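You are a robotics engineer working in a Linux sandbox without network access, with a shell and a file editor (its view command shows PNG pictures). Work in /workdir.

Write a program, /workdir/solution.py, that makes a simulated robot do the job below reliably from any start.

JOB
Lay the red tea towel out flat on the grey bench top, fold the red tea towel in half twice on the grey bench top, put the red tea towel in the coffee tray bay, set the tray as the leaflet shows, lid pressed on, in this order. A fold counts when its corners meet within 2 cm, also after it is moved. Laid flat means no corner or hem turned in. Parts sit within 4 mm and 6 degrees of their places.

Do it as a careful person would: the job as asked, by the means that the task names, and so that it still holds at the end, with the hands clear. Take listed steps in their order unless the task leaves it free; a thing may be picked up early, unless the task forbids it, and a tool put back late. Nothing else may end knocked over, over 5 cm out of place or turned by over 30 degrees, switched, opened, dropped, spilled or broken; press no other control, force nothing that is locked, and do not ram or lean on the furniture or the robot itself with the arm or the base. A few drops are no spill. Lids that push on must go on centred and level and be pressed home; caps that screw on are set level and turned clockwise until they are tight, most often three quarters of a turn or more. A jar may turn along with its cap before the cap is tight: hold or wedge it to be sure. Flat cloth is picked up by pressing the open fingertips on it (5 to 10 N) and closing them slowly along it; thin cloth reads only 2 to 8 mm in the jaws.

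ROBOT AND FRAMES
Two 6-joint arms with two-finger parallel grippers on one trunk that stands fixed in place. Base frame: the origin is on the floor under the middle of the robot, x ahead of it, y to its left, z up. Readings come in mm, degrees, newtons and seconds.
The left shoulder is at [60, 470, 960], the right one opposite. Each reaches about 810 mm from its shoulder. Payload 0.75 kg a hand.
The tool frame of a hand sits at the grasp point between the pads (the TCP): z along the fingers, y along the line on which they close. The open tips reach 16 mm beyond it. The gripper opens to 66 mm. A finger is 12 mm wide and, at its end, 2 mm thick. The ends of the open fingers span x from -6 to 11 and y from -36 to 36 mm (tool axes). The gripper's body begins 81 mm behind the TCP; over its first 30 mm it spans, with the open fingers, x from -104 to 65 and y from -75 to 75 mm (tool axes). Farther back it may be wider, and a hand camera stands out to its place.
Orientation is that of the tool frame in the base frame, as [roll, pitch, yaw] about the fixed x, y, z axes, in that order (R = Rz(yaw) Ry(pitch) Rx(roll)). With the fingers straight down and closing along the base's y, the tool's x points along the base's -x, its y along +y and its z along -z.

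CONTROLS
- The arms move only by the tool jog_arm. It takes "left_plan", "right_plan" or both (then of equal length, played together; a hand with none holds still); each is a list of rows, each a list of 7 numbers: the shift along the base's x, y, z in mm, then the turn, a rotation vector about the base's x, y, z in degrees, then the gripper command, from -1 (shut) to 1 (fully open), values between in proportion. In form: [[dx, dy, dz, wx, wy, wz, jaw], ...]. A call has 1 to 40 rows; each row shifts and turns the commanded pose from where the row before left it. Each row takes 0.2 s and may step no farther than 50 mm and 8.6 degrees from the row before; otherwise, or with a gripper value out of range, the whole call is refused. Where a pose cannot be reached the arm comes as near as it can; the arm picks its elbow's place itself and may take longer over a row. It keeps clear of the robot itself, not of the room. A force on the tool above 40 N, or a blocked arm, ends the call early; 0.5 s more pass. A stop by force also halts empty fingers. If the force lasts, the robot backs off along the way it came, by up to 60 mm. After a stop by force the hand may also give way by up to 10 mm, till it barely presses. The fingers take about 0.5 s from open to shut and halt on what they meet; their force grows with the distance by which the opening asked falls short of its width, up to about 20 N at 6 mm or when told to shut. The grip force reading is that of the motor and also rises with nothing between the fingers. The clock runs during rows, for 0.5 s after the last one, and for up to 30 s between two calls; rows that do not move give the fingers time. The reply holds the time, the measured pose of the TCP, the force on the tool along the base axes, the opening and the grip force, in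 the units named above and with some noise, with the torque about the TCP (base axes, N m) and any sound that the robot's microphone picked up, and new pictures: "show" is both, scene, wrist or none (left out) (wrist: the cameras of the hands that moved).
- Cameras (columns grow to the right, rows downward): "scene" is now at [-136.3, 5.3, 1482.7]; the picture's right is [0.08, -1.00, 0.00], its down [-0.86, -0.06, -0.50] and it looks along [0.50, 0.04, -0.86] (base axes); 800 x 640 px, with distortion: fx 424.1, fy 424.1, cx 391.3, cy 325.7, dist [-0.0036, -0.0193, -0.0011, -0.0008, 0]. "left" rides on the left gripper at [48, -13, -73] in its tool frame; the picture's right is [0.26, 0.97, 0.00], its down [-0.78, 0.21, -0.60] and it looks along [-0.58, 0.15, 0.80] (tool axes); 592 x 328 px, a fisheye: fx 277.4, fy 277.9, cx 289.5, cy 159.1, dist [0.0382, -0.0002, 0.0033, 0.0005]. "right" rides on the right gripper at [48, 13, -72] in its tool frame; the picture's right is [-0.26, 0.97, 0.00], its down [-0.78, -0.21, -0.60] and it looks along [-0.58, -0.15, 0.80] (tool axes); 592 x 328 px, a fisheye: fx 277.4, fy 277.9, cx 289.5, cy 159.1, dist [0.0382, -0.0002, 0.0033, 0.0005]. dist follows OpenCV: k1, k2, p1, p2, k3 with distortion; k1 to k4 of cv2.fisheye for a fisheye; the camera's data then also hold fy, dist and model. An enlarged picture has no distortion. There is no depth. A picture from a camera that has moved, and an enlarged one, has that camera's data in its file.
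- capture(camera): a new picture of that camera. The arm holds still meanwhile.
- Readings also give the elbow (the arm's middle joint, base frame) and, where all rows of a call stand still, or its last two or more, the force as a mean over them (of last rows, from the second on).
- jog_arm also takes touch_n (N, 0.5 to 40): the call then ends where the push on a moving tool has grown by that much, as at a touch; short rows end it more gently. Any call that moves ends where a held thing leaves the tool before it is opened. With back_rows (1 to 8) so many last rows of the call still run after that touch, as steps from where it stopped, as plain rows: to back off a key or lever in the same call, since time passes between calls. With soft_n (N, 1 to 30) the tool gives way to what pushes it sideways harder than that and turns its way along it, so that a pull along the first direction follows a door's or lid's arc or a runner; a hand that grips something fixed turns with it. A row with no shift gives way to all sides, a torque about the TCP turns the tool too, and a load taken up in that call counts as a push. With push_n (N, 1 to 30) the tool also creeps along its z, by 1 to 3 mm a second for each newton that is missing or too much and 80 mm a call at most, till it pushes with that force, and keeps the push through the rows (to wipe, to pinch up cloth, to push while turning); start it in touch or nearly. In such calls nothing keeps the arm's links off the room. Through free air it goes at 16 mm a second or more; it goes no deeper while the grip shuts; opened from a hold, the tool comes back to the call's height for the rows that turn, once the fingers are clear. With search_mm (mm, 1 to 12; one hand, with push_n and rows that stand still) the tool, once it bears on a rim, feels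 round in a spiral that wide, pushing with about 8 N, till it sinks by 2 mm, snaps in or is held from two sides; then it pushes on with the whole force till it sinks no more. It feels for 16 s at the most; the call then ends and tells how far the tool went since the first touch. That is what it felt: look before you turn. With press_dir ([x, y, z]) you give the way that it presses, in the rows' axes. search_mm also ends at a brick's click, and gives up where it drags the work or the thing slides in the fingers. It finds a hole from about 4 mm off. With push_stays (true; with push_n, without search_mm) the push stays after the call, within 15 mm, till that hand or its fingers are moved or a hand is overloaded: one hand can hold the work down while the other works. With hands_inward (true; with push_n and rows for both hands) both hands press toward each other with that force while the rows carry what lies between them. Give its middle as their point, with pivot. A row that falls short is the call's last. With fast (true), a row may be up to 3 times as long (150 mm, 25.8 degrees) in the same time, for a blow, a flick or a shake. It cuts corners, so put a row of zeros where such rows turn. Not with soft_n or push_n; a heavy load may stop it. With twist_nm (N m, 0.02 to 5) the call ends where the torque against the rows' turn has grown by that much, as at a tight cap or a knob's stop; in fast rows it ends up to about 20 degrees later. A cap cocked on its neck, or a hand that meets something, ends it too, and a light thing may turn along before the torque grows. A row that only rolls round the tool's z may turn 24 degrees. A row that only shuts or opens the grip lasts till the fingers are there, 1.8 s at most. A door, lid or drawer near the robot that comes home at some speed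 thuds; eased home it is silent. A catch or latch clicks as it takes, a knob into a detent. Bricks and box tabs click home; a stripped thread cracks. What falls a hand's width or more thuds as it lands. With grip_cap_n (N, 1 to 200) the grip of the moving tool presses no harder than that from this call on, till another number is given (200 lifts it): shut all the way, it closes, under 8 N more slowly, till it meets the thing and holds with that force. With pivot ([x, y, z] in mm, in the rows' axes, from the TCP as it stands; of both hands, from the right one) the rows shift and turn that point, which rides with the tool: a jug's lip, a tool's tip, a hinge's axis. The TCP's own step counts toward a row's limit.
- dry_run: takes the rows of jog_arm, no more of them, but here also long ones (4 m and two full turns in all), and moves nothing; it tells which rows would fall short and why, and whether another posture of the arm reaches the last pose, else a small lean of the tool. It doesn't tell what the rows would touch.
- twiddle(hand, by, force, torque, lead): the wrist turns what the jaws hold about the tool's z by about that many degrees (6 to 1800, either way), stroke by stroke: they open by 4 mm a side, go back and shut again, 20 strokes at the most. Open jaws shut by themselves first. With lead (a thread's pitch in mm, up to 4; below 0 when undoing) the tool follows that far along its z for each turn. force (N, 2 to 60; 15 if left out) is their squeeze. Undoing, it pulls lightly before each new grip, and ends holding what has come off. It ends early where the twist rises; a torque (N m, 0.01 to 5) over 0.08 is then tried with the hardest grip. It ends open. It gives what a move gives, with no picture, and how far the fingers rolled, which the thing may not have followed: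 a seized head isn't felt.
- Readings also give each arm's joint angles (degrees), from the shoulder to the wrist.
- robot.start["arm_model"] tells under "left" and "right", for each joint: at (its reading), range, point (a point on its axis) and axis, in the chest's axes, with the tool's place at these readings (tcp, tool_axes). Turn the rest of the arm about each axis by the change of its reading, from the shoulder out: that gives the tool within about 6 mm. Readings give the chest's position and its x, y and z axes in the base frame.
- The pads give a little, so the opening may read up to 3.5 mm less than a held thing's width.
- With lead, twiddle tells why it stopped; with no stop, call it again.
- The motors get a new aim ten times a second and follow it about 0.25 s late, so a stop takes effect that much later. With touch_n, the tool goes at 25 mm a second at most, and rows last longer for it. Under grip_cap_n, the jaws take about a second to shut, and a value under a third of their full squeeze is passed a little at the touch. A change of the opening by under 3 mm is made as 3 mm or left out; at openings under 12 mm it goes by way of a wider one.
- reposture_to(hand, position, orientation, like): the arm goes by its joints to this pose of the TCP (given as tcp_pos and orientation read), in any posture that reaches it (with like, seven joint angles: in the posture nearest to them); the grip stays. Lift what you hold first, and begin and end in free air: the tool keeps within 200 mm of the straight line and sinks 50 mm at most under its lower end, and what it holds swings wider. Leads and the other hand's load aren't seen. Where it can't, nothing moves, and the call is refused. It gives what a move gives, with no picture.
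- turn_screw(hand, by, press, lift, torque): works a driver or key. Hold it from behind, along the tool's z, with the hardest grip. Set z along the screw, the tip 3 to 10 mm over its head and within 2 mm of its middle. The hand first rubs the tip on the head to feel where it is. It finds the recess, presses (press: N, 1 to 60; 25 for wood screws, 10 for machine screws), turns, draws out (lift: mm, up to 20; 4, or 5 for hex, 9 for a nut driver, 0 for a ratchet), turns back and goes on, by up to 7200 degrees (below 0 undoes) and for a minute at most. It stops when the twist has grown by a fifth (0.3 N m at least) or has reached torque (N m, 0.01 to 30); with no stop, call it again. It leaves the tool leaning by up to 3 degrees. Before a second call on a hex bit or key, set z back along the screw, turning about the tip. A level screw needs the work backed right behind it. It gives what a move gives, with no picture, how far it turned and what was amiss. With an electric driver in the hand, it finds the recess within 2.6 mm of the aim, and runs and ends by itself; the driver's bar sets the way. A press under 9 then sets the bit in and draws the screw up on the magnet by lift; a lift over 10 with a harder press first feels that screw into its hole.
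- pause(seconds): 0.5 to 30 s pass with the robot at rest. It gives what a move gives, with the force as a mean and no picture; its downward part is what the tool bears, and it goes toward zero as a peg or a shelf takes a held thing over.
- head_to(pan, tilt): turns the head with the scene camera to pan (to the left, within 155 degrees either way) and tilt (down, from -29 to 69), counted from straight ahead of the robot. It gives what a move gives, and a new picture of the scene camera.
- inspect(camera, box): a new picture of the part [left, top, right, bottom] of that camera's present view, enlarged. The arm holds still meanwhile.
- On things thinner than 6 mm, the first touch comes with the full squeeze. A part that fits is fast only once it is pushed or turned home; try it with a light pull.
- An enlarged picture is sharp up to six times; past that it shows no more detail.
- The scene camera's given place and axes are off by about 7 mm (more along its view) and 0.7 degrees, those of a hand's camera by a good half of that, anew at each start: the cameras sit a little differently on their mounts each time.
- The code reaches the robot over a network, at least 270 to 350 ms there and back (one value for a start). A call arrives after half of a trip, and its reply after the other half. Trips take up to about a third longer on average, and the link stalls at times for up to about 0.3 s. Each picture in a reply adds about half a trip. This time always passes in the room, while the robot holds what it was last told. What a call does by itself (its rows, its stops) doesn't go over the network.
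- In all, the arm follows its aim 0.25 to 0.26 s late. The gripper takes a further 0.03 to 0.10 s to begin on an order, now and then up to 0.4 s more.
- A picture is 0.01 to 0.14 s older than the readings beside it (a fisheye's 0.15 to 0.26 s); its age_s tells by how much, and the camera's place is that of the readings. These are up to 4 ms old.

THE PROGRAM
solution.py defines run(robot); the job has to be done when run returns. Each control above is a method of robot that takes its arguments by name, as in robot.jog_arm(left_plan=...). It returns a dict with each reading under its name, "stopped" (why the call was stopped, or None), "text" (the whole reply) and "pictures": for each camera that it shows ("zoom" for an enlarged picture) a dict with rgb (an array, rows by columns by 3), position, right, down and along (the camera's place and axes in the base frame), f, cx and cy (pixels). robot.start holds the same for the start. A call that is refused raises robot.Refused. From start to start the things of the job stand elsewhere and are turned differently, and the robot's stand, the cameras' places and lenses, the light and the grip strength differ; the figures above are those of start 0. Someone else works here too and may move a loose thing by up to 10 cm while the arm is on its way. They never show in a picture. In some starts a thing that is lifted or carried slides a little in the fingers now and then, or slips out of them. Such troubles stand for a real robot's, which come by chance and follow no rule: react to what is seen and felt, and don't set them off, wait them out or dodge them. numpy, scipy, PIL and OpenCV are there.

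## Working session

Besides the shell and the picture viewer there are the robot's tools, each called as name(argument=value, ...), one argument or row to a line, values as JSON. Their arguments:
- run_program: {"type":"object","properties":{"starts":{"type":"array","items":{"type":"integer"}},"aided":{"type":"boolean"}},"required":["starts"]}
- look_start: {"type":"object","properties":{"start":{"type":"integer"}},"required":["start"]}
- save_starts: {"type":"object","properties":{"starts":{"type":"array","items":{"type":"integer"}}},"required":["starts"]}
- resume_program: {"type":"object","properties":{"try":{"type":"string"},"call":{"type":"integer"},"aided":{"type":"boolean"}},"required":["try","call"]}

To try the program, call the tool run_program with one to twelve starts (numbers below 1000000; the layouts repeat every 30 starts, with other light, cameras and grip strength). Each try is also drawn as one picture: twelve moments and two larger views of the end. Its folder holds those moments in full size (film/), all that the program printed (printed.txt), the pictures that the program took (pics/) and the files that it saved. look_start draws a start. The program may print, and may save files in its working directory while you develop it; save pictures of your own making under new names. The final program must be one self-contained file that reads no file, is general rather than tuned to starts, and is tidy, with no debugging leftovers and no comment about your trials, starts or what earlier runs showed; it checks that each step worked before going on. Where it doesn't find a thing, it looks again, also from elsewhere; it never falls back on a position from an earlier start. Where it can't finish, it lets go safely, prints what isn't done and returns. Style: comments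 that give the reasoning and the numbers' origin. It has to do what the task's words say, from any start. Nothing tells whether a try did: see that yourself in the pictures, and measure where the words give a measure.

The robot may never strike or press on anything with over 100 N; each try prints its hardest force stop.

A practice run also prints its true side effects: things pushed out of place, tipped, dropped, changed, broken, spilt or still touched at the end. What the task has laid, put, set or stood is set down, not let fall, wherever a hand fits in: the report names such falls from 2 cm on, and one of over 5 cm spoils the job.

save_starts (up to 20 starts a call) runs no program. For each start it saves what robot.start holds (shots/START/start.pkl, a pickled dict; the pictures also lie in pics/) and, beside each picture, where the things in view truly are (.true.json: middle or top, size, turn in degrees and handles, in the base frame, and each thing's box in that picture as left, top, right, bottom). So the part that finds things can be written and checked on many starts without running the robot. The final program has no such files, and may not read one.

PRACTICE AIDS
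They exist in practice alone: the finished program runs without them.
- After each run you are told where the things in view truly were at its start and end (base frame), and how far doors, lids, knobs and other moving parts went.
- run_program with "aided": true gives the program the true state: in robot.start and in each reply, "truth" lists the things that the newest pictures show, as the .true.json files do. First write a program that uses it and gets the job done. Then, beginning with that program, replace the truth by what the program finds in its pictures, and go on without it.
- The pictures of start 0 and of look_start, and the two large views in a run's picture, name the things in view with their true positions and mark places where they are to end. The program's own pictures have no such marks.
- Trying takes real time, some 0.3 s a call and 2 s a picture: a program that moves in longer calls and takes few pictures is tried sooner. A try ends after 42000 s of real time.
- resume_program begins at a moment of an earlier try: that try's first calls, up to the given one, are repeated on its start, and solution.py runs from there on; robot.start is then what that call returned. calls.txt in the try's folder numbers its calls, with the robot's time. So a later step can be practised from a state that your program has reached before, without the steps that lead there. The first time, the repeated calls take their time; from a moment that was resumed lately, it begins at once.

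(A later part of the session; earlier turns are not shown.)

```bash
cd /workdir && cat dev/fit.py dev/things.py dev/dbg.py dev/wrap.py dev/m4.py
```

```text
# ---------------------------------------------------------------------------
# Fitting outlines of known shapes to pictures
# ---------------------------------------------------------------------------

RANDOM = np.random.default_rng(0)


class Edges:
    """The thin colour edges of a picture, sorted into eight directions."""

    def __init__(self, view):
        self.view = view
        image = cv2.GaussianBlur(np.log(view.rgb.astype(np.float32) + 25), (0, 0), 1.1)
        gx, gy = (cv2.Sobel(image, cv2.CV_32F, dx, 1 - dx) / 8 for dx in (1, 0))
        even, odd = (gx * gx - gy * gy).sum(2), 2 * (gx * gy).sum(2)
        strength, normal = (even * even + odd * odd) ** 0.25, np.arctan2(odd, even) / 2
        v, u = np.indices(strength.shape, np.float32)
        beside = [cv2.remap(strength, u + s * np.cos(normal), v + s * np.sin(normal), cv2.INTER_LINEAR) for s in (1, -1)]
        grain = 2 * np.percentile(strength, 40) + 0.002
        weight = (strength >= np.maximum(*beside)) * np.clip((strength - grain) / (strength + 0.015), 0, 1)
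        self.layers = [weight * np.clip(1.7 - abs((normal * 8 / np.pi - k) % 8 - 4), 0, 1) for k in range(8)]
        self.blurred = {}

    def support(self, chains, blur, hidden=False):
        """For each set of curves, how well its points lie on edges that run their way, 0 to 1."""
        if blur not in self.blurred:
            self.blurred[blur] = np.vstack([np.minimum(cv2.GaussianBlur(layer.astype(np.float32), (0, 0), blur) * 2.5 * blur, 1)
                                            for layer in self.layers])
        rows, columns = self.view.rgb.shape[:2]
        uv = self.view.pixel(chains).astype(np.float32)
        way = np.gradient(uv, axis=-2)
        layer = np.round(np.arctan2(way[..., 1], way[..., 0]) * 8 / np.pi) % 8
        inside = (uv > 2).all(-1) & (uv < (columns - 3, rows - 3)).all(-1) & np.logical_not(hidden)
        u, v = (a.reshape(len(a), -1) for a in (uv[..., 0], uv[..., 1] + rows * layer))
        found = cv2.remap(self.blurred[blur], u, v, cv2.INTER_LINEAR)
        return np.where(inside.reshape(found.shape), found, 0.15).mean(1)


def refine(score, guess, spread, blur=4):
    """The parameters that score best near a guess, and their score.

    Each round draws new ones along the steps that paid in the last, on ever less blurred edges."""
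    guess, spread = np.asarray(guess, float), np.asarray(spread, float)
    mean, scatter = np.zeros(len(guess)), np.eye(len(guess))
    rounds = [b for b in (8, 4, 2, 2, 1, 1) if b <= blur for _ in range(len(guess))]
    for i, blur in enumerate(rounds):
        draws = RANDOM.multivariate_normal(mean, scatter, 120 if i else 1000)
        merit = score(guess + draws * spread, blur) - 0.003 * (draws * draws).sum(1)
        steps = draws[np.argsort(-merit)[:15]] - mean
        mean, scatter = mean + steps.mean(0), 0.8 * steps.T @ steps / len(steps) + 0.25 * scatter
    found = guess + mean * spread
    return found, float(score(found[None], 1)[0])


def axis_of(tilt):
    """The direction that leans from the upright by the given degrees toward x and y."""
    angle = np.radians(np.linalg.norm(tilt, axis=-1, keepdims=True)) + 1e-9
    return np.concatenate([np.radians(tilt) * np.sin(angle) / angle, np.cos(angle)], -1)


def tilt_of(axis):
    return unit(axis[:2]) * np.degrees(np.arccos(np.clip(axis[2], -1, 1)))


class Shape:
    """A turned thing, described by (radius, depth below its top) in mm.

    From the side, `circles` show whole, `skirts` by their near half and `sides`, stretches of the profile,
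    where the line of sight grazes them. From close above, the circles and the `deep` ones are all that shows."""

    def __init__(self, height, circles, skirts, sides, deep=()):
        self.height, self.circles, self.skirts, self.sides, self.deep = height, circles, skirts, sides, list(deep)
        self.radius = max(r for r, _ in circles + self.deep)

    def outline(self, poses, eye):
        """Its curves as seen from `eye`, for poses (top x, y, z, tilt toward x, y)."""
        top, axis = poses[:, :3], axis_of(poses[:, 3:])
        above = ((eye - top) * axis).sum(1, keepdims=True)
        facing = eye - top - above * axis
        aside = np.linalg.norm(facing, axis=1, keepdims=True) + 1e-6
        facing = facing / aside
        t = np.linspace(0.05, 0.95, 10)
        if eye[2] < 1200:
            curves = [(r, depth, 2 * np.pi * (t + k) / 3) for r, depth in self.circles + self.deep for k in range(3)]
        else:
            curves = [(r, depth, np.pi * (t + k)) for r, depth in self.circles for k in range(2)]
            curves += [(r, depth, (2 * t - 1) * np.arccos(np.minimum(r / aside, 0.9))) for r, depth in self.skirts]
            for (r0, d0), (r1, d1) in self.sides:
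                r, depth = r0 + t * (r1 - r0), d0 + t * (d1 - d0)
                grazing = np.arccos(np.clip((r - (r1 - r0) / (d1 - d0) * (above + depth)) / aside, -1, 1))
                curves += [(r, depth, grazing), (r, depth, -grazing)]
        local = np.stack([np.stack(np.broadcast_arrays(r * np.cos(a), r * np.sin(a), 0 * aside - depth), -1)
                          for r, depth, a in curves], 1)
        return top[:, None, None] + local @ np.stack([facing, np.cross(axis, facing), axis], 1)[:, None]

    def score(self, edges):
        eye, (outer, _), (inner, _) = edges.view.position, *self.circles

        def merit(poses, blur):
            """Deeper curves get no credit where they pass behind the rim, whose strong edges would draw them."""
            curves, top, axis = self.outline(poses, eye), poses[:, None, None, :3], axis_of(poses[:, None, None, 3:])
            depth, above = ((top - curves) * axis).sum(-1), ((eye - top) * axis).sum(-1)
            crossing = np.linalg.norm(eye + (curves - eye) * (above / (above + depth))[..., None] - top, axis=-1)
            return edges.support(curves, blur, (depth > 5) & (inner - 1.2 < crossing) & (crossing < outer + 1.2))
        return merit


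# Profiles measured in enlarged pictures.
CUP = Shape(58, [(26.9, 0.5), (23.9, 0.4)], [(23.7, 57.5)], [((26.9, 1), (23.6, 55))], [(20.7, 54)])
POT = Shape(62, [(25.3, 0.4), (22.5, 0.4)], [(23.9, 61)], [((25.3, 1), (24.3, 59))], [(21.3, 58)])
FLASK = Shape(75, [(18.6, 0.5), (15.7, 0.3)], [(23.1, 73.8)], [((16.6, 16), (24.3, 39)), ((24.3, 39), (23.6, 72))],
              [(20.5, 71), (24.3, 39)])
LID = Shape(29, [(8.8, 0.3), (26, 16)], [(26.3, 21.2), (9.1, 15), (23.3, 27.8)], [((9.1, 2), (9.1, 15))])


def line(a, b, pieces=1):
    """A straight edge as curves of ten points each."""
    return np.linspace(a, b, 10 * pieces + 2)[1:-1].reshape(pieces, 10, -1)


def box(x0, y0, x1, y1, z, pieces=2):
    corners = vec((x0, y0, z), (x1, y0, z), (x1, y1, z), (x0, y1, z))
    return np.concatenate([line(a, b, pieces) for a, b in zip(corners, np.roll(corners, 1, 0))])


def circle(centre, radius):
    a = np.radians(np.arange(0, 360, 18)).reshape(2, 10)
    return centre + radius * np.stack([np.cos(a), np.sin(a), 0 * a], -1)


def placed(points, poses):
    """Points of a thing that stands on the bench, for poses (x, y, heading)."""
    poses = np.asarray(poses, float)
    x, y, a = (poses[..., k].reshape(poses.shape[:-1] + (1,) * (np.ndim(points) - 1)) for k in range(3))
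    c, s, (px, py, pz) = np.cos(np.radians(a)), np.sin(np.radians(a)), np.moveaxis(np.asarray(points, float), -1, 0)
    return np.stack([x + c * px - s * py, y + s * px + c * py, pz + 0 * x], -1)


def peaks(score, poses, apart, count, blur):
    """The best of many poses, no two of them nearer than `apart`."""
    merit = np.concatenate([score(part, blur) for part in np.array_split(poses, len(poses) // 3000 + 1)])
    found = []
    while len(found) < count and merit.max() > 0:
        found.append(poses[np.argmax(merit)])
        merit[np.hypot(*(poses - found[-1])[:, :2].T) < apart] = 0
    return found


def lattice(*ranges):
    return np.stack(np.meshgrid(*ranges), -1).reshape(-1, len(ranges)).astype(float)
# ---------------------------------------------------------------------------
# Finding the tray, the leaflet and the crockery
# ---------------------------------------------------------------------------

BENCH = 740.0
PLATFORM = 200, 835     # the front edge and the top of what the robot stands on
# The tray in its own axes (x across it, y toward the bay), measured in enlarged pictures.
TRAY_FLOOR, TRAY_RIM, RING_TOP = 745.5, 770.0, 756.0
RINGS = vec(*[(x, y, TRAY_FLOOR) for x in (77.4, 0, -77.4) for y in (-56, -134)])
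BAY, BAY_HALF = vec(0, 84, TRAY_FLOOR), vec(123, 96)
TRAY_WALLS = np.concatenate([box(-128, -185, 128, 185, TRAY_RIM, 3), box(-123, -180, 123, 180, TRAY_RIM, 3),
                             *[line((-120, y, 766), (120, y, 766), 2) for y in (-12, -18)]])
TRAY_FOOT = np.concatenate([box(-123, -180, 123, 180, TRAY_FLOOR, 3),
                            *[line((-120, y, TRAY_FLOOR), (120, y, TRAY_FLOOR), 2) for y in (-12, -18)]])
RING_EDGES = np.array([np.concatenate([circle(at_height(ring, RING_TOP), r) for r in (25.3, 30.6)]) for ring in RINGS])
TRAY_EDGES = np.concatenate([TRAY_WALLS, *RING_EDGES])
# The leaflet is 420 by 300 mm and leans back by 29 degrees. Its plan of the tray is drawn at 0.245 of life size.
LEAFLET_SLOPE = axis_of(vec(28.8, 0))
SHAPES = {"blue cup": CUP, "white cup": CUP, "sugar pot": POT, "milk flask": FLASK, "lid": LID}
FOR_RINGS = ["sugar pot", "milk flask", "blue cup", "blue cup", "white cup", "white cup"]


def standing(edges, curves):
    return lambda poses, blur: edges.support(placed(curves, poses), blur)


def search(edges, curves, poses, spread):
    """The best pose of a standing thing, and its score."""
    starts = peaks(standing(edges, curves[::2]), poses, 20, 4, 4)
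    return max((refine(standing(edges, curves), start, spread) for start in starts), key=lambda r: r[1])


def on_leaflet(points):
    return BENCH * UP + points[..., :1] * LEAFLET_SLOPE + points[..., 1:2] * vec(0, 1, 0)


def on_plan(points):
    return on_leaflet(vec(66, -151.5, 0) + 0.245 * points)


LEAFLET_EDGES = np.concatenate([on_leaflet(box(0, -209, 301, 209, 0, 4)), on_leaflet(box(7, -200, 271, 200, 0, 2)),
                                on_plan(box(-128, -185, 128, 185, 0, 2))])


def colours(view, points):
    """The picture's colours at some points, as fractions of the grey of bench and paper."""
    image = cv2.GaussianBlur(view.rgb.astype(np.float32), (0, 0), 2) + 1
    pixels = image[::4, ::4].reshape(-1, 3)
    paleness = pixels.min(1)
    grey = np.median(pixels[paleness > np.percentile(paleness, 75)], 0)
    u, v = np.moveaxis(np.clip(view.pixel(points), 0, vec(*image.shape[1::-1]) - 1).astype(int), -1, 0)
    return image[v, u] / grey


def looks_like(kind, view, tops):
    """Whether the colour just inside a vessel's mouth, or on the lid's knob, suits a kind of thing."""
    aside = {CUP: 18, POT: 18, FLASK: 9, LID: 4}[SHAPES[kind]] * unit(np.cross(UP, np.reshape(tops, (-1, 3)).mean(0) - view.position))
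    seen = colours(view, np.stack([tops + aside, tops - aside]))
    r, g, b = np.moveaxis(seen.min(0) if kind == "milk flask" else seen.mean(0), -1, 0)
    if np.ndim(r)==0: _col.append(vec(r,g,b))
    plain = (b < 1.5 * r) & (r < 1.35 * b)
    return {"blue cup": b >= 1.5 * r, "white cup": plain & (g > 0.42), "sugar pot": plain & (g <= 0.42),
            "milk flask": (b < 0.5 * g) & (r < 1.45 * g), "lid": (r > 1.25 * b) & (b > 0.45 * g)}[kind]
_col=[]

def read_leaflet(view, leaflet):
    """What the plan shows in each ring. Taking the best match for all six at once allows for one being hidden."""
    plan = np.concatenate([on_plan(box(-128, -185, 128, 185, 0, 2)), *[on_plan(circle(ring, 23)) for ring in RINGS]])
    pose = refine(standing(Edges(view), plan), leaflet, [3, 3, 0.3])[0]
    seen = np.log(colours(view, placed(on_plan(RINGS), pose)))
    printed = {"sugar pot": (0.57, 0.43, 0.29), "milk flask": (0.59, 0.48, 0.24),
               "blue cup": (0.22, 0.27, 0.42), "white cup": (0.72, 0.7, 0.65)}
    cost = np.array([[min(np.linalg.norm(c - np.log(printed[kind])), 0.8) for c in seen] for kind in FOR_RINGS])
    kinds, rings = linear_sum_assignment(cost)
    L('   plan cost',cost[kinds,rings]*10)
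    return [FOR_RINGS[k] for k in np.argsort(rings)], int((cost[kinds, rings] > 0.45).sum())


class Item:
    """A piece of crockery: the middle of its top and the direction of its axis."""

    def __init__(self, kind, pose, score=0.0):
        self.kind, self.shape, self.pose, self.score = kind, SHAPES[kind], np.asarray(pose, float), score
        self.top, self.axis = self.pose[:3], axis_of(self.pose[3:])
        self.foot = self.top - self.shape.height * self.axis
        self.tilt = float(np.linalg.norm(self.pose[3:]))

    def fitted(self, edges, spread, tries=2):
        return Item(self.kind, *max((refine(self.shape.score(edges), self.pose, spread) for _ in range(tries)),
                                    key=lambda r: r[1]))

    def moved(self, top, axis):
        return Item(self.kind, [*top, *tilt_of(axis)], self.score)


def survey(view, middle, half, kinds):
    """The pieces of crockery that stand or lean within a rectangle on the bench."""
    edges = Edges(view)
    spots = lattice(*[np.arange(m - h, m + h, 4) for m, h in zip(middle, half)])
    tilts = [vec(0, 0)] + [18 * toward(a)[:2] for a in range(0, 360, 45)]
    found = []
    for kind in kinds:
        shape = SHAPES[kind]
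        tops = np.column_stack([spots, np.full(len(spots), TRAY_FLOOR + shape.height)])
        tops = tops[looks_like(kind, view, tops)]
        if len(tops):
            poses = np.vstack([np.column_stack([tops, np.tile(tilt, (len(tops), 1))]) for tilt in tilts])
            found += [Item(kind, pose).fitted(edges, [3, 3, 3, 6, 6], 1) for pose in peaks(shape.score(edges), poses, 12, 6, 2)]
    items = []
    for item in sorted(found, key=lambda item: -item.score):
        taken = [other for other in items if other.kind == item.kind]
        if (item.score > 0.28 and item.tilt < 30 and len(taken) < max(1, FOR_RINGS.count(item.kind))
                and all(dist(item.top, other.top) > 25 for other in items) and looks_like(item.kind, view, item.top)):
            items.append(item); item.col=_col[-1]
    return items
import pickle
np.set_printoptions(precision=1,suppress=True,linewidth=170)
_f=open('log.txt','w'); _n=[0]
def L(*a): print(*a,file=_f,flush=True)
_call=Bot.call
def _c(self,control,**k):
    r=_call(self,control,**k); _n[0]+=1
    if r.get('stopped'): L('   STOP',_n[0],r['stopped'][:100])
    for l in r['text'].split('\n'):
        if 'sound' in l or 'short' in l: L('   ',_n[0],l[:140])
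    for a in ('left','right'):
        q=self.now[a+'_joint angles']; bad=q[5]<0 or abs(q[4])>170
        if bad!=_flip.get(a,False): L('   FLIP',_n[0],a,q); _flip[a]=bad
    return r
_flip={}; P={}
Bot.call=_c
def st(a,tag=''): L(_n[0],tag,a.bot.now['clock'],a.name[0],'p',a.p,'F',a.force,'w',a.width,a.bot.now[a.name+'_grasp_force'])
def towel(b):
    t=[x for x in b.now.get('truth',[]) if x['name']=='red tea towel']
    return t[0] if t else None
def pt(b,tag=''):
    t=towel(b); L(_n[0],tag,'t=%.0f'%b.now['clock'],t and ' '.join('%d,%d,%d'%(c[0],c[1],c[2]-740) for c in t['own_corners'])+' top %d open %.2f'%(t['top_z']-740,t['lies_open']))
def corners(b): return np.array(towel(b)['own_corners'],float) if towel(b) else np.zeros((4,3))
def near(b,p):
    C=corners(b); return flat(C[np.argmin(np.hypot(*(C-p)[:,:2].T))])
def thing(b,n): return [x for x in b.now['truth'] if x['name']==n][0]
def look(b,tag,yc=-30):
    v=b.zoom(vec(430,yc,740),400); s=Spread(v); pt(b,tag)
    L('  area %.0f'%(s.area/1000),[(c.point[:2].astype(int).tolist(),int(c.angle),int(c.blunt)) for c in s.corners]); return s
_k=[0]
def dbg(im): _k[0]+=1; cv2.imwrite('dbg%03d.png'%_k[0],im)
def show(v,item,curves=None):
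    im=v.rgb[...,::-1].copy()
    for c,col in ((curves,(255,0,255)),(item.shape.outline(item.pose[None],v.position),(0,255,0))):
        if c is not None:
            for p in v.pixel(c).reshape(-1,2):
                if abs(p).max()<2000: cv2.circle(im,tuple(int(x) for x in p*16),12,col,-1,cv2.LINE_AA,4)
    _k[0]+=1; cv2.imwrite('dbg%03d_%03d.jpg'%(_k[0],_n[0]),im)
def tr(b,item,goal):
    if 'truth' not in b.now: return
    T=[x for x in b.now['truth'] if x['name'] in('espresso cup','sugar pot','milk flask','sugar pot lid') and (x['name']=='sugar pot lid')==(item.kind=='lid')]; t=[x for x in b.now['truth'] if x['name']=='coffee tray']
    if not T or not t: return
    c=(item.top+item.foot)/2; x=min(T,key=lambda x:dist(x['centre'],c)); rings=placed(RINGS,[*t[0]['centre'][:2],t[0]['yaw']+90]); ring=min(rings,key=lambda r:dist(r,goal.top))
    tt=vec(*x['centre'])-at_height(ring,(goal.top+goal.foot)[2]/2); L('      true',tt,x['foot_top_z'] if item.kind=='lid' and 'foot_top_z' in x else '','tilt',x['tilt'],'%.0f'%item.tilt,'ERR',c-(goal.top+goal.foot)/2-tt)
def drawn(v,curves):
    im=v.rgb[...,::-1].copy()
    for p in np.nan_to_num(v.pixel(curves).reshape(-1,2)):
        if abs(p).max()<2000: cv2.circle(im,tuple(int(x) for x in p*16),12,(255,0,255),-1,cv2.LINE_AA,4)
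    return im
def pf(b,tag='',*_):
    if 'truth' not in b.now: return
    if not towel(b) or tag in('held','down'): b.call('capture',camera='scene')
    t=towel(b)
    if not t: return
    C=corners(b); D=np.linalg.norm(C[:,None]-C,axis=2); o=np.sort(D[np.triu_indices(4,1)])
    y=[x for x in b.now['truth'] if x['name']=='coffee tray bay']; K=np.array(t['corners'])[:,:2]
    L(_n[0],tag,'t=%.0f'%b.now['clock'],' '.join('%d,%d,%d'%(c[0],c[1],c[2]-740) for c in C),'top %d open %.2f'%(t['top_z']-740,t['lies_open']),'GAP',*(o[[0,1,5]].round() if o[5]<100 else o[:2].round()),*(['bay',K.min(0)-y[0]['top'][:2],K.max(0)-y[0]['top'][:2]] if y and tag[:3]=='BAY' else []))
SITES={265.4:([440.4,52.2,.4],[659.6,-27.5,-.1],218,290,87,[422.7,589.3,-6.4],-4),361.8:([489.2,-104.4,-.5],[711,-187.1,-1.7],268,293,0,[482.7,426,-2.9],-4.7),
882.6:([413.8,-43.5,-.6],[632.9,-121.3,-2],236,290,0,[412.9,515,-.3],11.6),408.8:([460,7.6,.7],[699.3,-87.2,-.3],237,290,43,[451.4,569.9,-1.8],4.7),
247.8:([397.1,-154.1,.3],[623.6,-242.8,-1.2],222,284,-21,[425.7,380.8,5.8],2.2),266.9:([447.5,-96.9,-.2],[675.8,-194.1,-2.1],225,290,0,[448.7,450.3,-1.2],10)}
def resumed(b):
    b.call('head_to',pan=8,tilt=47); t=np.array(thing(b,'coffee tray')['centre'][:2])
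    home,leaflet,edge,near,middle,tray,e=min(SITES.values(),key=lambda s:dist(s[5],t))
    s=Site.__new__(Site); s.bot=b; s.home,s.leaflet,s.tray=vec(*home),vec(*leaflet),vec(*tray); s.edge,s.near,s.middle,s.aside=edge,near,middle,home[1]+545
    b.scene_error[2]=e; return s
def crease(view,end,h,width,half):
    u=toward(h); M=sample(view,votes(view),grid(at_height(end-half*u,BENCH+2),u,toward(h+90),60,int(width/2))); n=M.shape[1]
    return np.array([half+60-int(np.argmin(M[:,k].sum(1).cumsum())) for k in (slice(n-45,n-15),slice(15,45))])
def held(a,hem):
    a.look()
    if not towel(a.bot): return
    C=corners(a.bot); C=C[np.linalg.norm(C-a.tips,axis=1)<70]; s=np.sign(a.R[:,1]@hem.inward)
    L('     HOLD',a.name[0],'a%d d%d'%(hem.along,hem.depth),'w %.1f f %.0f'%(a.width,a.bot.now[a.name+'_grasp_force']),*['(%.0f %.0f %.0f)'%tuple((c-a.tips)@a.R*(1,s,-1)) for c in C])
def uv(b,h,tag=''):
    if not towel(b): return
    C=corners(b); z=C[:,2]-740; C=(C-C[np.argmin(z+1e-3*np.arange(4))])@about_z(h); D=np.linalg.norm(C[:,None]-C,axis=2)
    L(_n[0],tag,'UV',*['(%.0f %.0f %.0f)'%(c[0],c[1],k) for c,k in zip(C,z)],'top %d MAX %.0f'%(towel(b)['top_z']-740,D.max()))
def snap(b,tag,p,size=133):
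    v=b.zoom(at_height(p,742),size); _k[0]+=1
    pickle.dump((v.__dict__,corners(b),p),open('snap%03d_%s.pkl'%(_k[0],tag),'wb')); return v
_rng=np.random.default_rng()
def draw(hems):
    if not P.get('scan') or not all(getattr(h,'near',0) for h in hems.values()): return 6,6
    for h in hems.values():
        h.along,h.depth,h.bias,h.sweep=[float(_rng.choice(c)) for c in ((22,33,44),(17,21,25),(-1.5,-.5,.5),(0,1))]; h.along+=h.extra
    return float(_rng.choice((5,10))),int(_rng.choice((2,6)))
def bites(b):
    C=corners(b)
    for a in (b.left,b.right):
        D=C[np.argsort(-a.side*C[:,1])[:2]]; D=D[np.argsort(D[:,2])]; L('   BITE',a.name[0],'%.0f'%(295-(a.tips[2]-D[0,2])),*['%.0f'%x for x in (D[1]-a.tips)*(1,a.side,1)],'%.0f'%np.linalg.norm(D[1]-D[0]))
def checked(b,v,c,u,w,ends):
    C=corners(b); C=C[np.argsort(np.linalg.norm(C-c,axis=1))]; C=C[:2] if dist(C[2],c)>300 else C; _k[0]+=1
    L(_n[0],'   CHECK %.0f true %.0f (%.0f %.0f z%.0f)'%(np.hypot(*np.max(ends,0)),np.linalg.norm(C[:,None]-C,axis=2).max(),np.ptp(C@u),np.ptp(C@w),np.ptp(C[:,2])),*['%d,%d'%e for e in ends])
    pickle.dump((v.__dict__,C,c,u,w),open('check%03d.pkl'%_n[0],'wb'))
_run=run
def run(robot):
    try: _run(robot)
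    except Exception:
        import traceback; L(traceback.format_exc()[-900:])
def run(robot):
    P.update(PARAMS)
    bot=Bot(robot); site=Site(bot); holder=None
    def late(need): return bot.now['clock']>P['T']-need
    while not late(550):
        try:
            take_diagonal(bot,site,holder or pick_up(bot,site)); L(_n[0],'DIAGONAL',bot.now['clock']); lay_triangle(bot,site); pair=take_long_hem(bot,site); L(_n[0],'LONG HEM')
            while 1:
                lay_sheet(bot,site,pair); sheet=site.towel(); pt(bot,'SHEET')
                if late(150): return
                if flaws(sheet)<16: break
                pair,_=take_near_hem(bot,site,sheet); L(_n[0],'NEAR HEM',bot.now['clock'])
            strip=first_fold(bot,site,sheet); pf(bot,'FOLD1'); uv(bot,strip.ahead,'  ')
            if strip.gap(bot,(1,-1),LENGTH+4)>24: raise Undone('strip')
            if late(150): return
            strip=slew(bot,site,strip); pf(bot,'SLEWED')
            packet=second_fold(bot,site,strip); uv(bot,packet.ahead,'FOLD2 t=%d'%bot.now['clock'])
            if packet.gap(bot,(1,),198)>40: raise Undone('packet')
            if late(60): return
            packet=put_in_bay(bot,site,shove(bot,site,packet)); uv(bot,packet.ahead,'BAY'); pf(bot,'BAYED'); packet.gap(bot,(1,),198,BENCH+12); return
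        except Undone as e:
            L(_n[0],'UNDONE',e); holder=one_hand(bot)
```

```bash
cd /workdir && cat dev/see.py
```

```text
# ---------------------------------------------------------------------------
# Seeing the towel
# ---------------------------------------------------------------------------

# The towel's size when it lies flat, measured in the head's picture.
LENGTH, WIDTH = 392.0, 295.0


def red(view, tint=0.33):
    """Red cloth: green and blue both far under red and close to each other, unlike wood."""
    r, g, b = np.moveaxis(cv2.GaussianBlur(view.rgb, (0, 0), 0.8).astype(np.float32) + 4, -1, 0)
    mask = (r - g > 0.17 * r) & (np.abs(g - b) < tint * (r - g)) & (r > 35)
    return cv2.morphologyEx(mask.astype(np.uint8), cv2.MORPH_OPEN, np.ones((3, 3), np.uint8))


def votes(view):
    """1 on cloth, -1 on bare bench, 0 where the dark fingers hide which it is."""
    cloth, light = red(view), view.rgb.max(2)
    bare = (light > 0.4 * np.percentile(light, 90)) & (cloth == 0)
    return cloth.astype(np.float32) - cv2.erode(bare.astype(np.uint8), np.ones((3, 3), np.uint8))


def sample(view, image, points):
    uv = view.pixel(points).astype(np.float32)
    return cv2.remap(image, uv[..., 0], uv[..., 1], cv2.INTER_LINEAR)


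def grid(origin, u, v, rows, columns):
    """Points a millimetre apart, so many to either side of an origin along two directions."""
    a, b = np.mgrid[-rows:rows + 1, -columns:columns + 1]
    return origin + a[..., None] * u + b[..., None] * v


def outlines(mask, least=150):
    """Outlines of the patches of a mask, the largest first."""
    found = cv2.findContours(mask, cv2.RETR_EXTERNAL, cv2.CHAIN_APPROX_NONE)[0]
    return [c[:, 0].astype(float) for c in sorted(found, key=cv2.contourArea, reverse=True)
            if cv2.contourArea(c) >= least]


def meet(origins, rays):
    """The point nearest to some rays."""
    across = [np.eye(3) - np.outer(d, d) for d in rays]
    return np.linalg.solve(sum(across), sum(A @ o for A, o in zip(across, origins)))


def hanging_outline(view, plumb):
    """The outline of the hanging towel, on the upright plane through `plumb` that faces the camera."""
    facing = unit(flat(plumb - view.position))
    for outline in outlines(red(view)):
        d = view.ray(outline)
        points = view.position + d * ((plumb - view.position) @ facing / np.maximum(d @ facing, 0.05))[:, None]
        if np.hypot(*(points - plumb)[:, :2].T).min() < 90:
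            return points
    raise Undone("the hanging towel is not in sight")


def lowest(points):
    return points[points[:, 2] < points[:, 2].min() + 1].mean(0)


class Corner:
    """A vertex of the towel's outline with the directions of the two edges that leave it."""

    def __init__(self, ring, i):
        self.tip, self.legs, middles = ring[i], [], []
        for way in (1, -1):
            leg = ring[(i + way * np.arange(5, 28)) % len(ring)]
            along = np.linalg.svd(leg - leg.mean(0))[2][0]
            self.legs.append(along * np.sign(along @ (leg[-1] - leg[0])))
            middles.append(leg.mean(0))
        self.angle = float(np.degrees(np.arccos(np.clip(self.legs[0] @ self.legs[1], -1, 1))))
        self.point = meet(middles, self.legs) if 40 < self.angle < 140 else self.tip
        self.blunt = dist(self.point, self.tip)


def evenly(outline, pitch):
    """An outline with its points so many mm apart, running anticlockwise."""
    run = np.append(0, np.cumsum(np.linalg.norm(np.diff(outline, axis=0), axis=1)))
    ring = np.column_stack([np.interp(np.arange(0, run[-1], pitch), run, outline[:, k]) for k in range(3)])
    return ring if cv2.contourArea(ring[:, :2].astype(np.float32), oriented=True) > 0 else ring[::-1]


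def vertices(ring, reach):
    """Where an outline turns outward by over 34 degrees within so many points to either side. Wavy hems stay under that."""
    back, on = ring - np.roll(ring, reach, 0), np.roll(ring, -reach, 0) - ring
    bend = np.degrees(np.arctan2(np.cross(back, on)[:, 2], (back * on).sum(1)))
    return np.flatnonzero((bend == ndimage.maximum_filter1d(bend, 2 * reach + 1, mode="wrap")) & (bend > 34))


class Spread:
    """The towel as it lies on the bench: its outline and the corners of that."""

    def __init__(self, view, z=BENCH + 2):
        self.view = view
        patches = [view.on_level(outline, z) for outline in outlines(red(view))]
        # Red things beyond the arms' reach are not the towel.
        patches = [p for p in patches if (abs(np.median(p, 0)[:2] - (480, 100)) < (330, 700)).all()]
        if not patches:
            raise Undone("the towel is not in sight on the bench")
        self.outline = ndimage.gaussian_filter1d(patches[0], 1.5, axis=0, mode="wrap")
        self.ring = evenly(self.outline, 2)
        self.area = cv2.contourArea(self.ring[:, :2].astype(np.float32))
        self.corners = [Corner(self.ring, i) for i in vertices(self.ring, 12)]

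    def depth(self, point):
        """How far a point lies inside the outline."""
        return cv2.pointPolygonTest(self.ring[:, :2].astype(np.float32), (float(point[0]), float(point[1])), True)

    def quad(self, ahead=0):
        """The corners near left, near right, far left and far right, looking along a heading."""
        if len(self.corners) < 4:
            raise Undone("the towel does not show four corners")
        return [max(self.corners, key=lambda c: c.point @ toward(ahead + off)) for off in (135, -135, 45, -45)]


class Hem:
    """Where to pinch a hem: `along` mm from its corner, the inner finger `depth` mm onto the cloth."""

    # How far the hand follows the inner finger in closing (0 to 1), how high it then rises (mm), how hard it presses (N).
    sweep, rise, push = 1, 30, 6

    def __init__(self, corner, leg, other_leg, along=22, depth=24):
        self.corner, self.leg, self.other_leg = flat(corner), unit(flat(leg)), unit(flat(other_leg))
        self.inward = np.cross(UP, self.leg) * np.sign(np.cross(UP, self.leg) @ self.other_leg)
        self.along, self.depth = along, depth
        self.shift = np.zeros(3)    # from where the head saw it to where the hand does

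    width = property(lambda self: self.depth + 13)
    spot = property(lambda self: self.corner + self.along * self.leg + (self.depth - self.width / 2) * self.inward)
    grasp = property(lambda self: self.corner + self.along * self.leg + self.depth * self.inward)

    def align(self, view, reach, level=lambda p: BENCH + 2):
        """Move the corner to where a picture shows it; `level` gives the bench's height in that camera's frame."""
        wedge = grid(self.corner, self.leg, self.other_leg, 80, 80)
        off = grid(np.zeros(2), vec(1, 0), vec(0, 1), 80, 80)
        seen = sample(view, votes(view), wedge + np.multiply.outer(level(wedge), UP))
        gain = seen[::-1, ::-1].cumsum(0).cumsum(1)[::-1, ::-1] - 0.1 * (off * off).sum(-1)
        best = np.unravel_index(np.argmax(np.where(abs(off).max(-1) <= reach, gain, -np.inf)), gain.shape)
        shift = wedge[best] - self.corner
        self.corner, self.shift = wedge[best], self.shift + shift
        return shift

    def to_crease(self, view):
        """How far inward from the corner the cloth ends, as it shows against the bench."""
        band = grid(self.corner + 40 * self.leg + 200 * self.inward + (BENCH + 2) * UP, self.inward, self.leg, 100, 15)
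        return 100 + int(np.argmax(sample(view, votes(view), band).sum(1).cumsum()))


class Patch(Hem):
    """Where to pinch with both fingers on the cloth, which needs no aim."""

    def __init__(self, spot, closing):
        super().__init__(spot - 17 * closing, np.cross(UP, closing), closing, 0, 47)

    def align(self, view, reach, level=None):
        return np.zeros(3)


def hem_offset(view, point, inward, reach=35):
    """How far inward from a point the cloth begins."""
    band = grid(point, inward, np.cross(UP, inward), reach, 20)
    return int(np.argmin(sample(view, votes(view), band).sum(1).cumsum() + abs(np.arange(-reach, reach + 1)))) - reach


class Pleat(Patch):
    """Where to pinch up a pleat square to a hem, which makes an arch of the hem."""

    sweep, push = 0, 10

    def __init__(self, point, across):
        super().__init__(point + 14 * across, np.cross(UP, across))
        self.across = across

    def align(self, view, reach, level=lambda p: BENCH + 2):
        edge = self.spot - 14 * self.across
        shift = hem_offset(view, at_height(edge, level(edge)), self.across, reach) * self.across
        self.corner = self.corner + shift
        return shift


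def covered(arm, view, points):
    """Whether the hand's camera shows cloth at points given in tool axes. Its sheen counts too; no wood is that near."""
    return sample(view, red(view, 0.7).astype(np.float32), arm.p + points @ arm.R.T) > 0.5


def run_length(flags):
    """How many flags are set from the start on, passing over stray ones."""
    return int(np.argmax(np.append(0, np.where(flags, 1, -1).cumsum())))


def on_finger(arm):
    """How far up the lower finger the cloth lies, and how far its corner stands out toward the camera (40: out of sight)."""
    view, lower = arm.look(), vec(0, -np.sign(arm.R[2, 1]), 0)
    tip = TIPS + arm.width / 2 * lower
    depth = run_length(covered(arm, view, grid(tip + 0.5 * lower + vec(2, 0, -25), lower, vec(0, 0, -1), 0, 25))[0])
    plane = grid(tip + vec(30, 0, -np.clip(depth, 12, 30)), vec(1, 0, 0), lower, 24, 14)
    corner = max(plane[covered(arm, view, plane)], key=lambda p: p[0] + 1.7 * p @ lower, default=tip)
    return depth, corner[0] - tip[0] if view.pixel(arm.p + arm.R @ corner)[1] > 7 else 40


def overhang(arm):
    """How far the side hem stands out beyond the shut fingertips, toward the camera."""
    return run_length(covered(arm, arm.look(), grid(TIPS + vec(27, 0, 5), vec(1, 0, 0), vec(0, 1, 0), 20, 7)).any(1)) + 7


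def riding_corner(arm):
    """How far the corner that lies on the lower finger stands out on the side away from the camera.

    It is the lowest cloth in the picture, and lies some 27 mm up the finger."""
    view = arm.look()
    for outline in outlines(red(view, 0.7))[:1]:
        eye, ray = (view.position - arm.tips) @ arm.R, view.ray(outline[np.argmax(outline[:, 1])]) @ arm.R
        return ray[0] * (27 + eye[2]) / ray[2] - eye[0]
    return 0


def creases(view, points):
    """How plainly an edge runs along the rows of a grid of points, 0 to 1. A hem shows as a thin line even on cloth."""
    strip = sample(view, np.log(view.rgb.astype(np.float32) + 10), points)
    step = np.linalg.norm(ndimage.gaussian_filter(strip, (2.5, 1, 0), order=(0, 1, 0)), axis=2)
    return np.clip((step / np.median(step) - 2) / 3, 0, 1)


def hem_shows(view, start, way, length):
    """How much of a hem can be followed from a corner, 0 to 1."""
    seen = creases(view, grid(start + length / 2 * way, way, np.cross(UP, way), length // 2, 50))[::4]
    best = -0.3 * abs(np.arange(-50, 51.0))
    for row in seen:
        best = row + np.maximum(best, ndimage.maximum_filter1d(best, 3) - 0.15)
    return best.max() / len(seen)


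def find_end(view, guess, ahead, width, reach=70):
    """The middle of a free end of the cloth and the heading in which it points, found by its three edges."""
    seen, half = votes(view), int(width / 2)
    a, b = np.mgrid[-55:56, -half - 10:half + 11]
    outside = np.maximum(a, abs(b) - width / 2)
    template = np.where(abs(outside) < 10, -np.sign(outside), 0).astype(np.float32)

    def match(ahead):
        u, v = toward(ahead), toward(ahead + 90)
        plan = sample(view, seen, grid(at_height(guess, BENCH + 2), u, v, 55 + reach, half + 10 + reach))
        _, score, _, (j, i) = cv2.minMaxLoc(cv2.matchTemplate(plan, template, cv2.TM_CCORR))
        return score / abs(template).sum(), flat(guess) + (i - reach) * u + (j - reach) * v, ahead
    score, end, ahead = max(map(match, ahead + np.arange(-24, 25)), key=lambda found: found[0])
    L('   end %.2f'%score,end[:2],'%.0f'%ahead,'guess off',(end-guess)[:2]) #D
    if score < 0.3:
        raise Undone("the towel's far end does not lie flat")
    return end, ahead


class Piece:
    """The folded towel as the head sees it: the least rectangle round it, lengthwise along about a heading."""

    def __init__(self, spread, ahead):
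        def extent(ahead):
            return np.percentile(spread.ring @ about_z(ahead)[:, :2], (3, 97), axis=0)
        self.spread = spread
        self.ahead = min(ahead + np.arange(-40, 40, 0.5), key=lambda ahead: np.ptp(extent(ahead), axis=0).prod())
        self.u, self.v = toward(self.ahead), toward(self.ahead + 90)
        self.length, self.width = np.ptp(extent(self.ahead), axis=0)
        self.middle = extent(self.ahead).mean(0) @ (self.u, self.v)
        L('   piece',self.middle[:2],'%.0f  %.0f x %.0f fill %.3f'%(self.ahead,self.length,self.width,spread.area/self.length/self.width)) #D

    def corner(self, end, side):
        """The corner at the far (1) or near (-1) end, on the left (1) or right (-1) side."""
        return self.middle + end * self.length / 2 * self.u + side * self.width / 2 * self.v

    def gap(self, bot, ends, length, z=BENCH + 3):
        """How far apart the corners lie on the open, right side, for a piece that is to be so long.

        A layer that falls short shows its hem. One that overshoots hides the other, but makes the piece larger."""
        seen = max(stagger(bot, self.corner(end, -1), -end * self.u, self.v, z) for end in ends)
        return max(seen, self.length - length - 4, self.width - WIDTH / 2 - 3)


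def innermost_hem(view, corner, edge, inward):
    """How far inside the outline the last hem runs that leaves a corner about along an edge.

    A hem on cloth is a faint but sharp step in brightness, which 44 mm of its length lift out of the weave."""
    light, steps = np.log(view.rgb[..., 0].astype(np.float32) + 10), []
    for slant in np.linspace(-0.4, 0.4, 21):
        way = unit(edge + slant * inward)
        strip = sample(view, light, grid(corner + 14 * edge + 22 * way + 42 * inward, way / 2, inward / 2, 44, 96))
        fine, broad = (ndimage.gaussian_filter(strip, (4, blur), order=(0, 1)) for blur in (1.1, 2.5))
        steps.append(abs(np.median(fine - broad, 0)))
    plain = np.max(steps, 0) / np.median(steps)
    # The weave alone comes to seven times the median. What is much weaker than an edge beside it is only its echo.
    hems = (plain > 8) & (plain == ndimage.maximum_filter1d(plain, 9)) & (plain > 0.25 * ndimage.maximum_filter1d(plain, 21))
    return np.flatnonzero(hems[12:-12]).max(initial=0) / 2


def stagger(bot, near, u, v, z):
    """How far apart the layers end at a corner of the folded towel. From there, u and v point along its edges.

    Layers that cross make steps in the outline, and the others show by their hems."""
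    spread = Spread(bot.zoom(at_height(near + 45 * (u + v), z), 133), z)
    ring = evenly(spread.outline, 0.5)
    close = np.linalg.norm(ring - ring[np.argmin(ring @ (u + v))], axis=1) < 50
    corner = at_height((ring[close] @ u).min() * u + (ring[close] @ v).min() * v, z)
    ends = [(innermost_hem(spread.view, corner, v, u), innermost_hem(spread.view, corner, u, v))]
    ends += [((ring[i] - corner) @ u, (ring[i] - corner) @ v) for i in vertices(ring, 6) if close[i]]
    checked(bot, spread.view, corner, u, v, ends) #D
    return np.hypot(*np.max(ends, 0))
```

```bash
cd /workdir && cat dev/cloth.py
```

```text
# ---------------------------------------------------------------------------
# Handling cloth
# ---------------------------------------------------------------------------

AHEAD = vec(1, 0, 0)
SCOOP_WIDTH = 64


def pressing(newtons):
    return dict(push_n=newtons, press_dir=[0, 0, -1])


def holding(arm):
    """Empty jaws shut to 0.0 mm, or stop short of that with no force. One layer of cloth reads 1 to 2 mm."""
    return arm.jaw < -0.9 and arm.width > 0.3 and arm.bot.now[arm.name + "_grasp_force"] > 0.8


def keep(*arms):
    if not all(map(holding, arms)):
        L('   widths',[a.width for a in arms]) #D
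        raise Undone("the towel left the fingers")


def travel(arm, p, R, height=880):
    """A way to a pose: straight up to a height that clears everything on the bench, across, and down."""
    start = at_height(arm.p, max(arm.p[2], height)), arm.R
    return [start, *arm.arc(at_height(p, max(p[2], height)), R, start=start), (p, R)]


def reaching(arm, tips, R):
    """The pose with the fingertips at a point, swung outward from R only as far as the reach demands."""
    for lean in range(0, 60, 3):
        Q = leaning(R, toward(arm.bearing(tips)), lean)
        roll = arm.joints(tips - Q @ TIPS, Q)[5]
        Q = Q @ about_z(np.clip(roll, -165, 165) - roll)
        if arm.reaches(tips - Q @ TIPS, Q):
            break
    return tips - Q @ TIPS, Q


def upright(arm, spot, closing, tilts=(-9, 6), side=None):
    """Fingers closing along a level direction, leaning about it only as far as the reach demands."""
    if side is None:
        side = max(heading(closing) + vec(90, -90), key=lambda side: abs(wrap(side - arm.bearing(spot))))
    outward = toward(side) * np.sign(toward(side) @ (spot - arm.shoulder))
    for lean in range(0, 46, 3):
        R = leaning(down(side), outward, lean)
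        if all(arm.reaches(at_height(spot, BENCH - 4) - TIP * R[:, 2], leaning(R, closing, tilt)) for tilt in tilts):
            return R
    raise Undone("it lies out of reach")


def park(bot, *arms):
    """Take hands to the sides, out of the head's view."""
    ways = {}
    for arm in arms:
        p = vec(300, 680 * arm.side, 1040)
        ways[arm] = travel(arm, p, arm.radial(p, 90, np.clip(arm.joints(arm.p, arm.R)[5], -90, 90)), 900)
    bot.move(ways, step=48, twist=8.4)


def try_pinch(bot, hems, Rs, thick):
    Rs, touch, plans = dict(Rs), {}, {}

    def over(arm, height, tilt=0):
        R = leaning(Rs[arm], hems[arm].inward, tilt)
        return at_height(hems[arm].spot, height) - R @ TIPS, R

    def aim(arm):
        slope = Rs[arm][2, 1] * flat(Rs[arm][:, 1])
        hems[arm].align(arm.look(), 25, lambda p: touch[arm] + (p - arm.tips) @ slope)
    bot.move({arm: travel(arm, *over(arm, BENCH + 45, -9), 880 if dist(arm.tips, hem.spot) > 50 else 0)
              for arm, hem in hems.items()}, width=FULL_WIDTH, step=45)
    for arm, hem in hems.items():
        arm.calibrate()
        hem.align(arm.look(), 32)
    for arm, hem in hems.items():
        # The hand's true lean is off by some degrees, and a finger that hovers catches nothing. So it lands
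        # on its inner finger and rolls over until the torque tells that the outer one bears too.
        arm.move(over(arm, BENCH + 25, -9), over(arm, BENCH + 13, -9), step=12, width=hem.width + 6)
        arm.rows(still(arm, 6), **pressing(6))
        arm.rows([[0, 0, 0, *(0.8 * np.cross(hem.inward, UP)), arm.jaw]] * 23, twist_nm=0.15, **pressing(6))
        hem.lv=rotation_vector(arm.R@Rs[arm].T)@np.cross(hem.inward,UP) #D
        Rs[arm], touch[arm] = arm.R, arm.tips[2]
        arm.move((arm.p + 20 * UP, None), over(arm, touch[arm] + 14), step=12, width=hem.width)
    for arm, hem in hems.items():
        aim(arm)
        arm.settle(*over(arm, touch[arm] + 6), step=8)
        L('    ',arm.name[0],'shift',hem.shift[:2],'level %.1f z %.0f'%(hem.lv,touch[arm])) #D
        # Closing, the hand follows so that the inner finger keeps its place, and rolls to keep the outer one down.
        widths = np.append(np.linspace(arm.width, 12, 7), [0, 0, 0])
        rolls = np.diff(np.degrees(thick / np.maximum(widths, 14)))
        plans[arm] = still(arm, 8) + [[*(hem.sweep * less / 2 * hem.inward), *(roll * np.cross(hem.inward, UP)), jaw_for(width)]
                                      for less, roll, width in zip(-np.diff(widths), rolls, widths[1:])]
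    bot.rows(plans, **pressing(max(hem.push for hem in hems.values())))
    bot.move({arm: [(arm.p + hem.rise * UP, None)] for arm, hem in hems.items()}, step=8)
    [held(a,hems[a]) for a in hems] #D


def pinch(bot, hems, Rs=None, thick=0.2, tries=4):
    """Pinch the cloth, {arm: Hem}, and raise it a little. A hand that comes up empty tries again further in."""
    Rs = Rs or {arm: upright(arm, hem.spot, hem.inward) for arm, hem in hems.items()}
    for _ in range(tries):
        try_pinch(bot, hems, Rs, thick)
        hems = {arm: hem for arm, hem in hems.items() if not holding(arm)}
        if not hems:
            return
        for hem in hems.values():
            hem.depth += 2
    raise Undone("the cloth could not be pinched")


def lower_finger(R):
    """From the TCP to the tip of the lower finger, with the jaws open for scooping."""
    return R @ (TIPS - vec(0, np.sign(R[2, 1]) * SCOOP_WIDTH / 2, 0))


def lower_tip(arm):
    return arm.p + lower_finger(arm.R)


def shut_on_lower(arm):
    """Shut the jaws while the hand follows, so that the lower finger keeps its place under the cloth."""
    widths, lower = np.append(np.linspace(SCOOP_WIDTH, 12, 6), [0, 0, 0]), unit(lower_tip(arm) - arm.tips)
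    arm.rows([[*(less / 2 * lower), 0, 0, 0, jaw_for(width)] for less, width in zip(-np.diff(widths), widths[1:])] + [[0] * 6 + [-1]] * 2)


def try_trace(arm, hem, R, holder):
    def at(along, depth, z, aside=0):
        Q = leaning(leaning(R, hem.leg, aside), hem.inward, 45)
        return at_height(hem.corner + along * hem.leg + depth * hem.inward, z) - lower_finger(Q), Q
    arm.move(*travel(arm, *at(5, -30, BENCH + 30)), width=FULL_WIDTH, step=45)
    arm.calibrate()
    hem.align(arm.look(), 45)
    # Beside the holder the hand also leans away from it, and the finger feels for the bench before it goes under.
    entry = max((holder.tips - hem.corner) @ hem.leg - 48, 85)
    arm.move(at(entry - 45, -26, BENCH + 34, 28), at(entry - 45, -26, BENCH + 18, 28), width=SCOOP_WIDTH, step=28)
    arm.rows(still(arm, 8), **pressing(3))
    floor = lower_tip(arm)[2]
    off = hem_offset(arm.look(), at_height(hem.corner + (entry - 60) * hem.leg, floor), hem.inward)
    arm.move(at(entry - 40, off - 22, floor + 12, 28), at(entry, off - 22, floor + 4, 28), step=9)
    off = max(off, -4)      # a raised hem looks nearer than it is
    arm.go(*at(entry, off + 28, floor + 2, 28), step=7, **pressing(2))
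    o = '' #D
    # The finger runs 3 cm in from the hem: nearer to it, the hem curls up and slips off.
    along, depth = 62, 31 + off / 4
    arm.move(at(entry - 12, off + 31, floor + 7, 28), at(max(along, entry - 70), (off + 31 + depth) / 2, floor + 8), step=8)
    # The last stretch goes by sight, until the corner lies 25 mm beside the finger.
    for _ in range(8):
        arm.go(*at(along, depth, floor + 6), step=8)
        lies, beside = on_finger(arm)
        o += ' %d,%d' % (beside, lies) #D
        if beside < 30:
            shut_on_lower(arm)
            break
        along, depth = along - min(beside - 25, 13), depth - np.clip(lies - 28, 0, 10)
    L(_n[0], '   trace', arm.name[0], hem.shift[:2], 'floor %.0f entry %.0f off %.0f end %.0f %.0f:' % (floor, entry, off, along, depth), o, 'w', arm.width) #D
    return holding(arm)


def trace(arm, hem, R, holder):
    """Take a corner by its faces: a finger goes under the hem where the other hand holds it up, and runs along it."""
    for _ in range(3):
        if try_trace(arm, hem, R, holder):
            return
        arm.grip(SCOOP_WIDTH)
        arm.go(arm.p - 45 * arm.R[:, 2], step=12)
        keep(holder)
    raise Undone("a corner could not be scooped up")


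class Pair:
    """Both hands on one edge of the towel, moved as one."""

    def __init__(self, bot, span, Rs, bite=24):
        """`Rs` are the hands' orientations for when the edge runs from right to left; they hold it `bite` mm deep."""
        self.bot, self.span, self.Rs, self.bite, self.arms = bot, span, Rs, bite, (bot.left, bot.right)

    def pose(self, arm, tips, ahead, lean):
        return reaching(arm, tips, leaning(about_z(ahead) @ self.Rs[arm], toward(ahead), lean))

    def go(self, *way, **how):
        """Waypoints are (the middle between the fingertips, the heading square to the edge, the lean along it)."""
        self.bot.move({arm: [self.pose(arm, middle + arm.side * self.span / 2 * toward(ahead + 90), ahead, lean)
                             for middle, ahead, lean in way] for arm in self.arms}, **how)
        keep(*self.arms)


def drag(bot, paths):
    """Slide the towel under the shut fingertips, {arm: ten points}. Its layers cling to each other more than to the bench."""
    def pose(arm, p, z):
        return reaching(arm, at_height(p, z), leaning(down(arm.bearing(p) + 180), toward(arm.bearing(p)), 12))
    bot.move({arm: travel(arm, *pose(arm, path[0], BENCH + 40)) for arm, path in paths.items()}, width=0, step=45)
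    bot.move({arm: [pose(arm, path[0], BENCH + 12)] for arm, path in paths.items()}, step=10)
    bot.rows({arm: still(arm, 8) for arm in paths}, **pressing(3))
    for k in (1, 4, 7):
        bot.move({arm: [pose(arm, p, arm.tips[2]) for p in path[k:k + 3]] for arm, path in paths.items()}, step=4, **pressing(3))
    bot.move({arm: [(arm.p + 45 * UP, None)] for arm in paths}, step=12)
    park(bot, *paths)


def stroke_off(bot, width, way, path):
    """Both hands open and leave by a path of (mm on, mm up). The rear fingers lay down the flap that stood in the jaws."""
    arms = bot.left, bot.right
    bot.move({arm: [(arm.p, None)] for arm in arms}, width=width)
    bot.call("pause", seconds=0.5)
    bot.move({arm: [reaching(arm, arm.tips + on * way + up * UP, arm.R) for on, up in path] for arm in arms}, step=9)
    park(bot, *arms)


def hang(bot, holder, twist):
    """Hold the towel up so that its lowest corner is at a handy height, and return about where that is."""
    def hold(z):
        p = vec(350, 30 * holder.side, z)
        holder.swing(p, about_z(twist * holder.side) @ holder.radial(p, (1400 - z) * 0.18), step=25)
        bot.call("pause", seconds=1)
        keep(holder)
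    hold(1400)
    below = holder.p[2] - neck(bot.zoom(at_height(holder.p, 1120), 440), holder.p)[2]
    hold(np.clip(1150 + below, 1340, 1480))
    return at_height(holder.p, max(holder.p[2] - below, 1020))


def catch_pose(arm, p):
    return about_z(-20 * arm.side) @ arm.radial(p, -25, 180)


def wait_pose(arm):
    p = at_height(arm.shoulder + 420 * toward(-38 * arm.side), 1150)
    return p, catch_pose(arm, p)


def neck(view, near):
    """The middle of the hanging towel 20 mm above its lowest point, on the upright plane through `near`."""
    points = hanging_outline(view, near)
    low, across = lowest(points), np.cross(UP, unit(flat(near - view.position)))
    band = (points[(np.abs(points[:, 2] - low[2] - 20) < 3) & (np.hypot(*(points - low)[:, :2].T) < 60)] - low) @ across
    return low + 20 * UP + across * (band.min(initial=20) + band.max(initial=-20)) / 2


def catch(bot, arm, holder, twist, deeper):
    """Take the lowest corner of the hanging towel. Returns how far below the holder it hung, or 0."""
    spot = hang(bot, holder, twist)
    plumb = holder.p
    R = catch_pose(arm, spot)
    ahead = unit(flat(R[:, 2]))
    across = np.cross(UP, ahead)
    # The hand's true place is centimetres off up here, so it goes by its own camera: four looks from
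    # side to side, of which only those count that show the corner between the fingers.
    origins, rays = [], []
    for _ in range(9):
        arm.go(spot - 110 * ahead + (0, 25, -42, 42)[len(rays)] * across - 30 * UP, R, width=FULL_WIDTH)
        view = arm.look()
        seen = neck(view, spot)
        if abs((view.position + 95 * unit(seen - view.position) - arm.p) @ R[:, 1]) < 27 and abs(seen[2] - spot[2]) < 45:
            origins.append(view.position)
            rays.append(unit(seen - view.position))
            seen = meet(origins, rays) if len(rays) > 1 else seen
        spot = np.clip(seen, at_height(plumb - 130, 990), plumb + (130, 130, -90))
        if len(rays) == 4:
            break
    arm.go(spot - 50 * ahead - 42 * UP, R)
    grasp = neck(arm.look(), spot) + deeper * ahead
    arm.move((grasp - 45 * UP - 30 * ahead, R), (grasp - 45 * UP, R), (grasp - 15 * UP, R), step=20)
    arm.go(grasp, R, step=8)
    arm.grip(0)
    C=corners(bot); L(_n[0],'  catch',arm.name[0],spot,'len %.0f w %.1f'%(plumb[2]-spot[2],arm.width),'true d',np.sort(np.linalg.norm(C-holder.p,axis=1)).round()) #D
    if holding(arm):
        return plumb[2] - spot[2]
    arm.grip(FULL_WIDTH)
    arm.go(spot - 110 * ahead - 50 * UP, R)
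    return 0


def hand_over(bot, holder, taker):
    """The holder lets go, beside the other hand so that the towel falls clear of it."""
    high, low = vec(360, 110 * holder.side, 1300), vec(360, 110 * taker.side, 1200)
    bot.move({holder: holder.arc(high, holder.radial(high, 30)), taker: taker.arc(low, taker.radial(low, 35, 60 * taker.side))})
    holder.grip(FULL_WIDTH)
    holder.go(holder.p - 90 * toward(holder.bearing(high)))
    p = vec(380, 60 * taker.side, 1320)
    taker.swing(p, taker.radial(p, 20))
```

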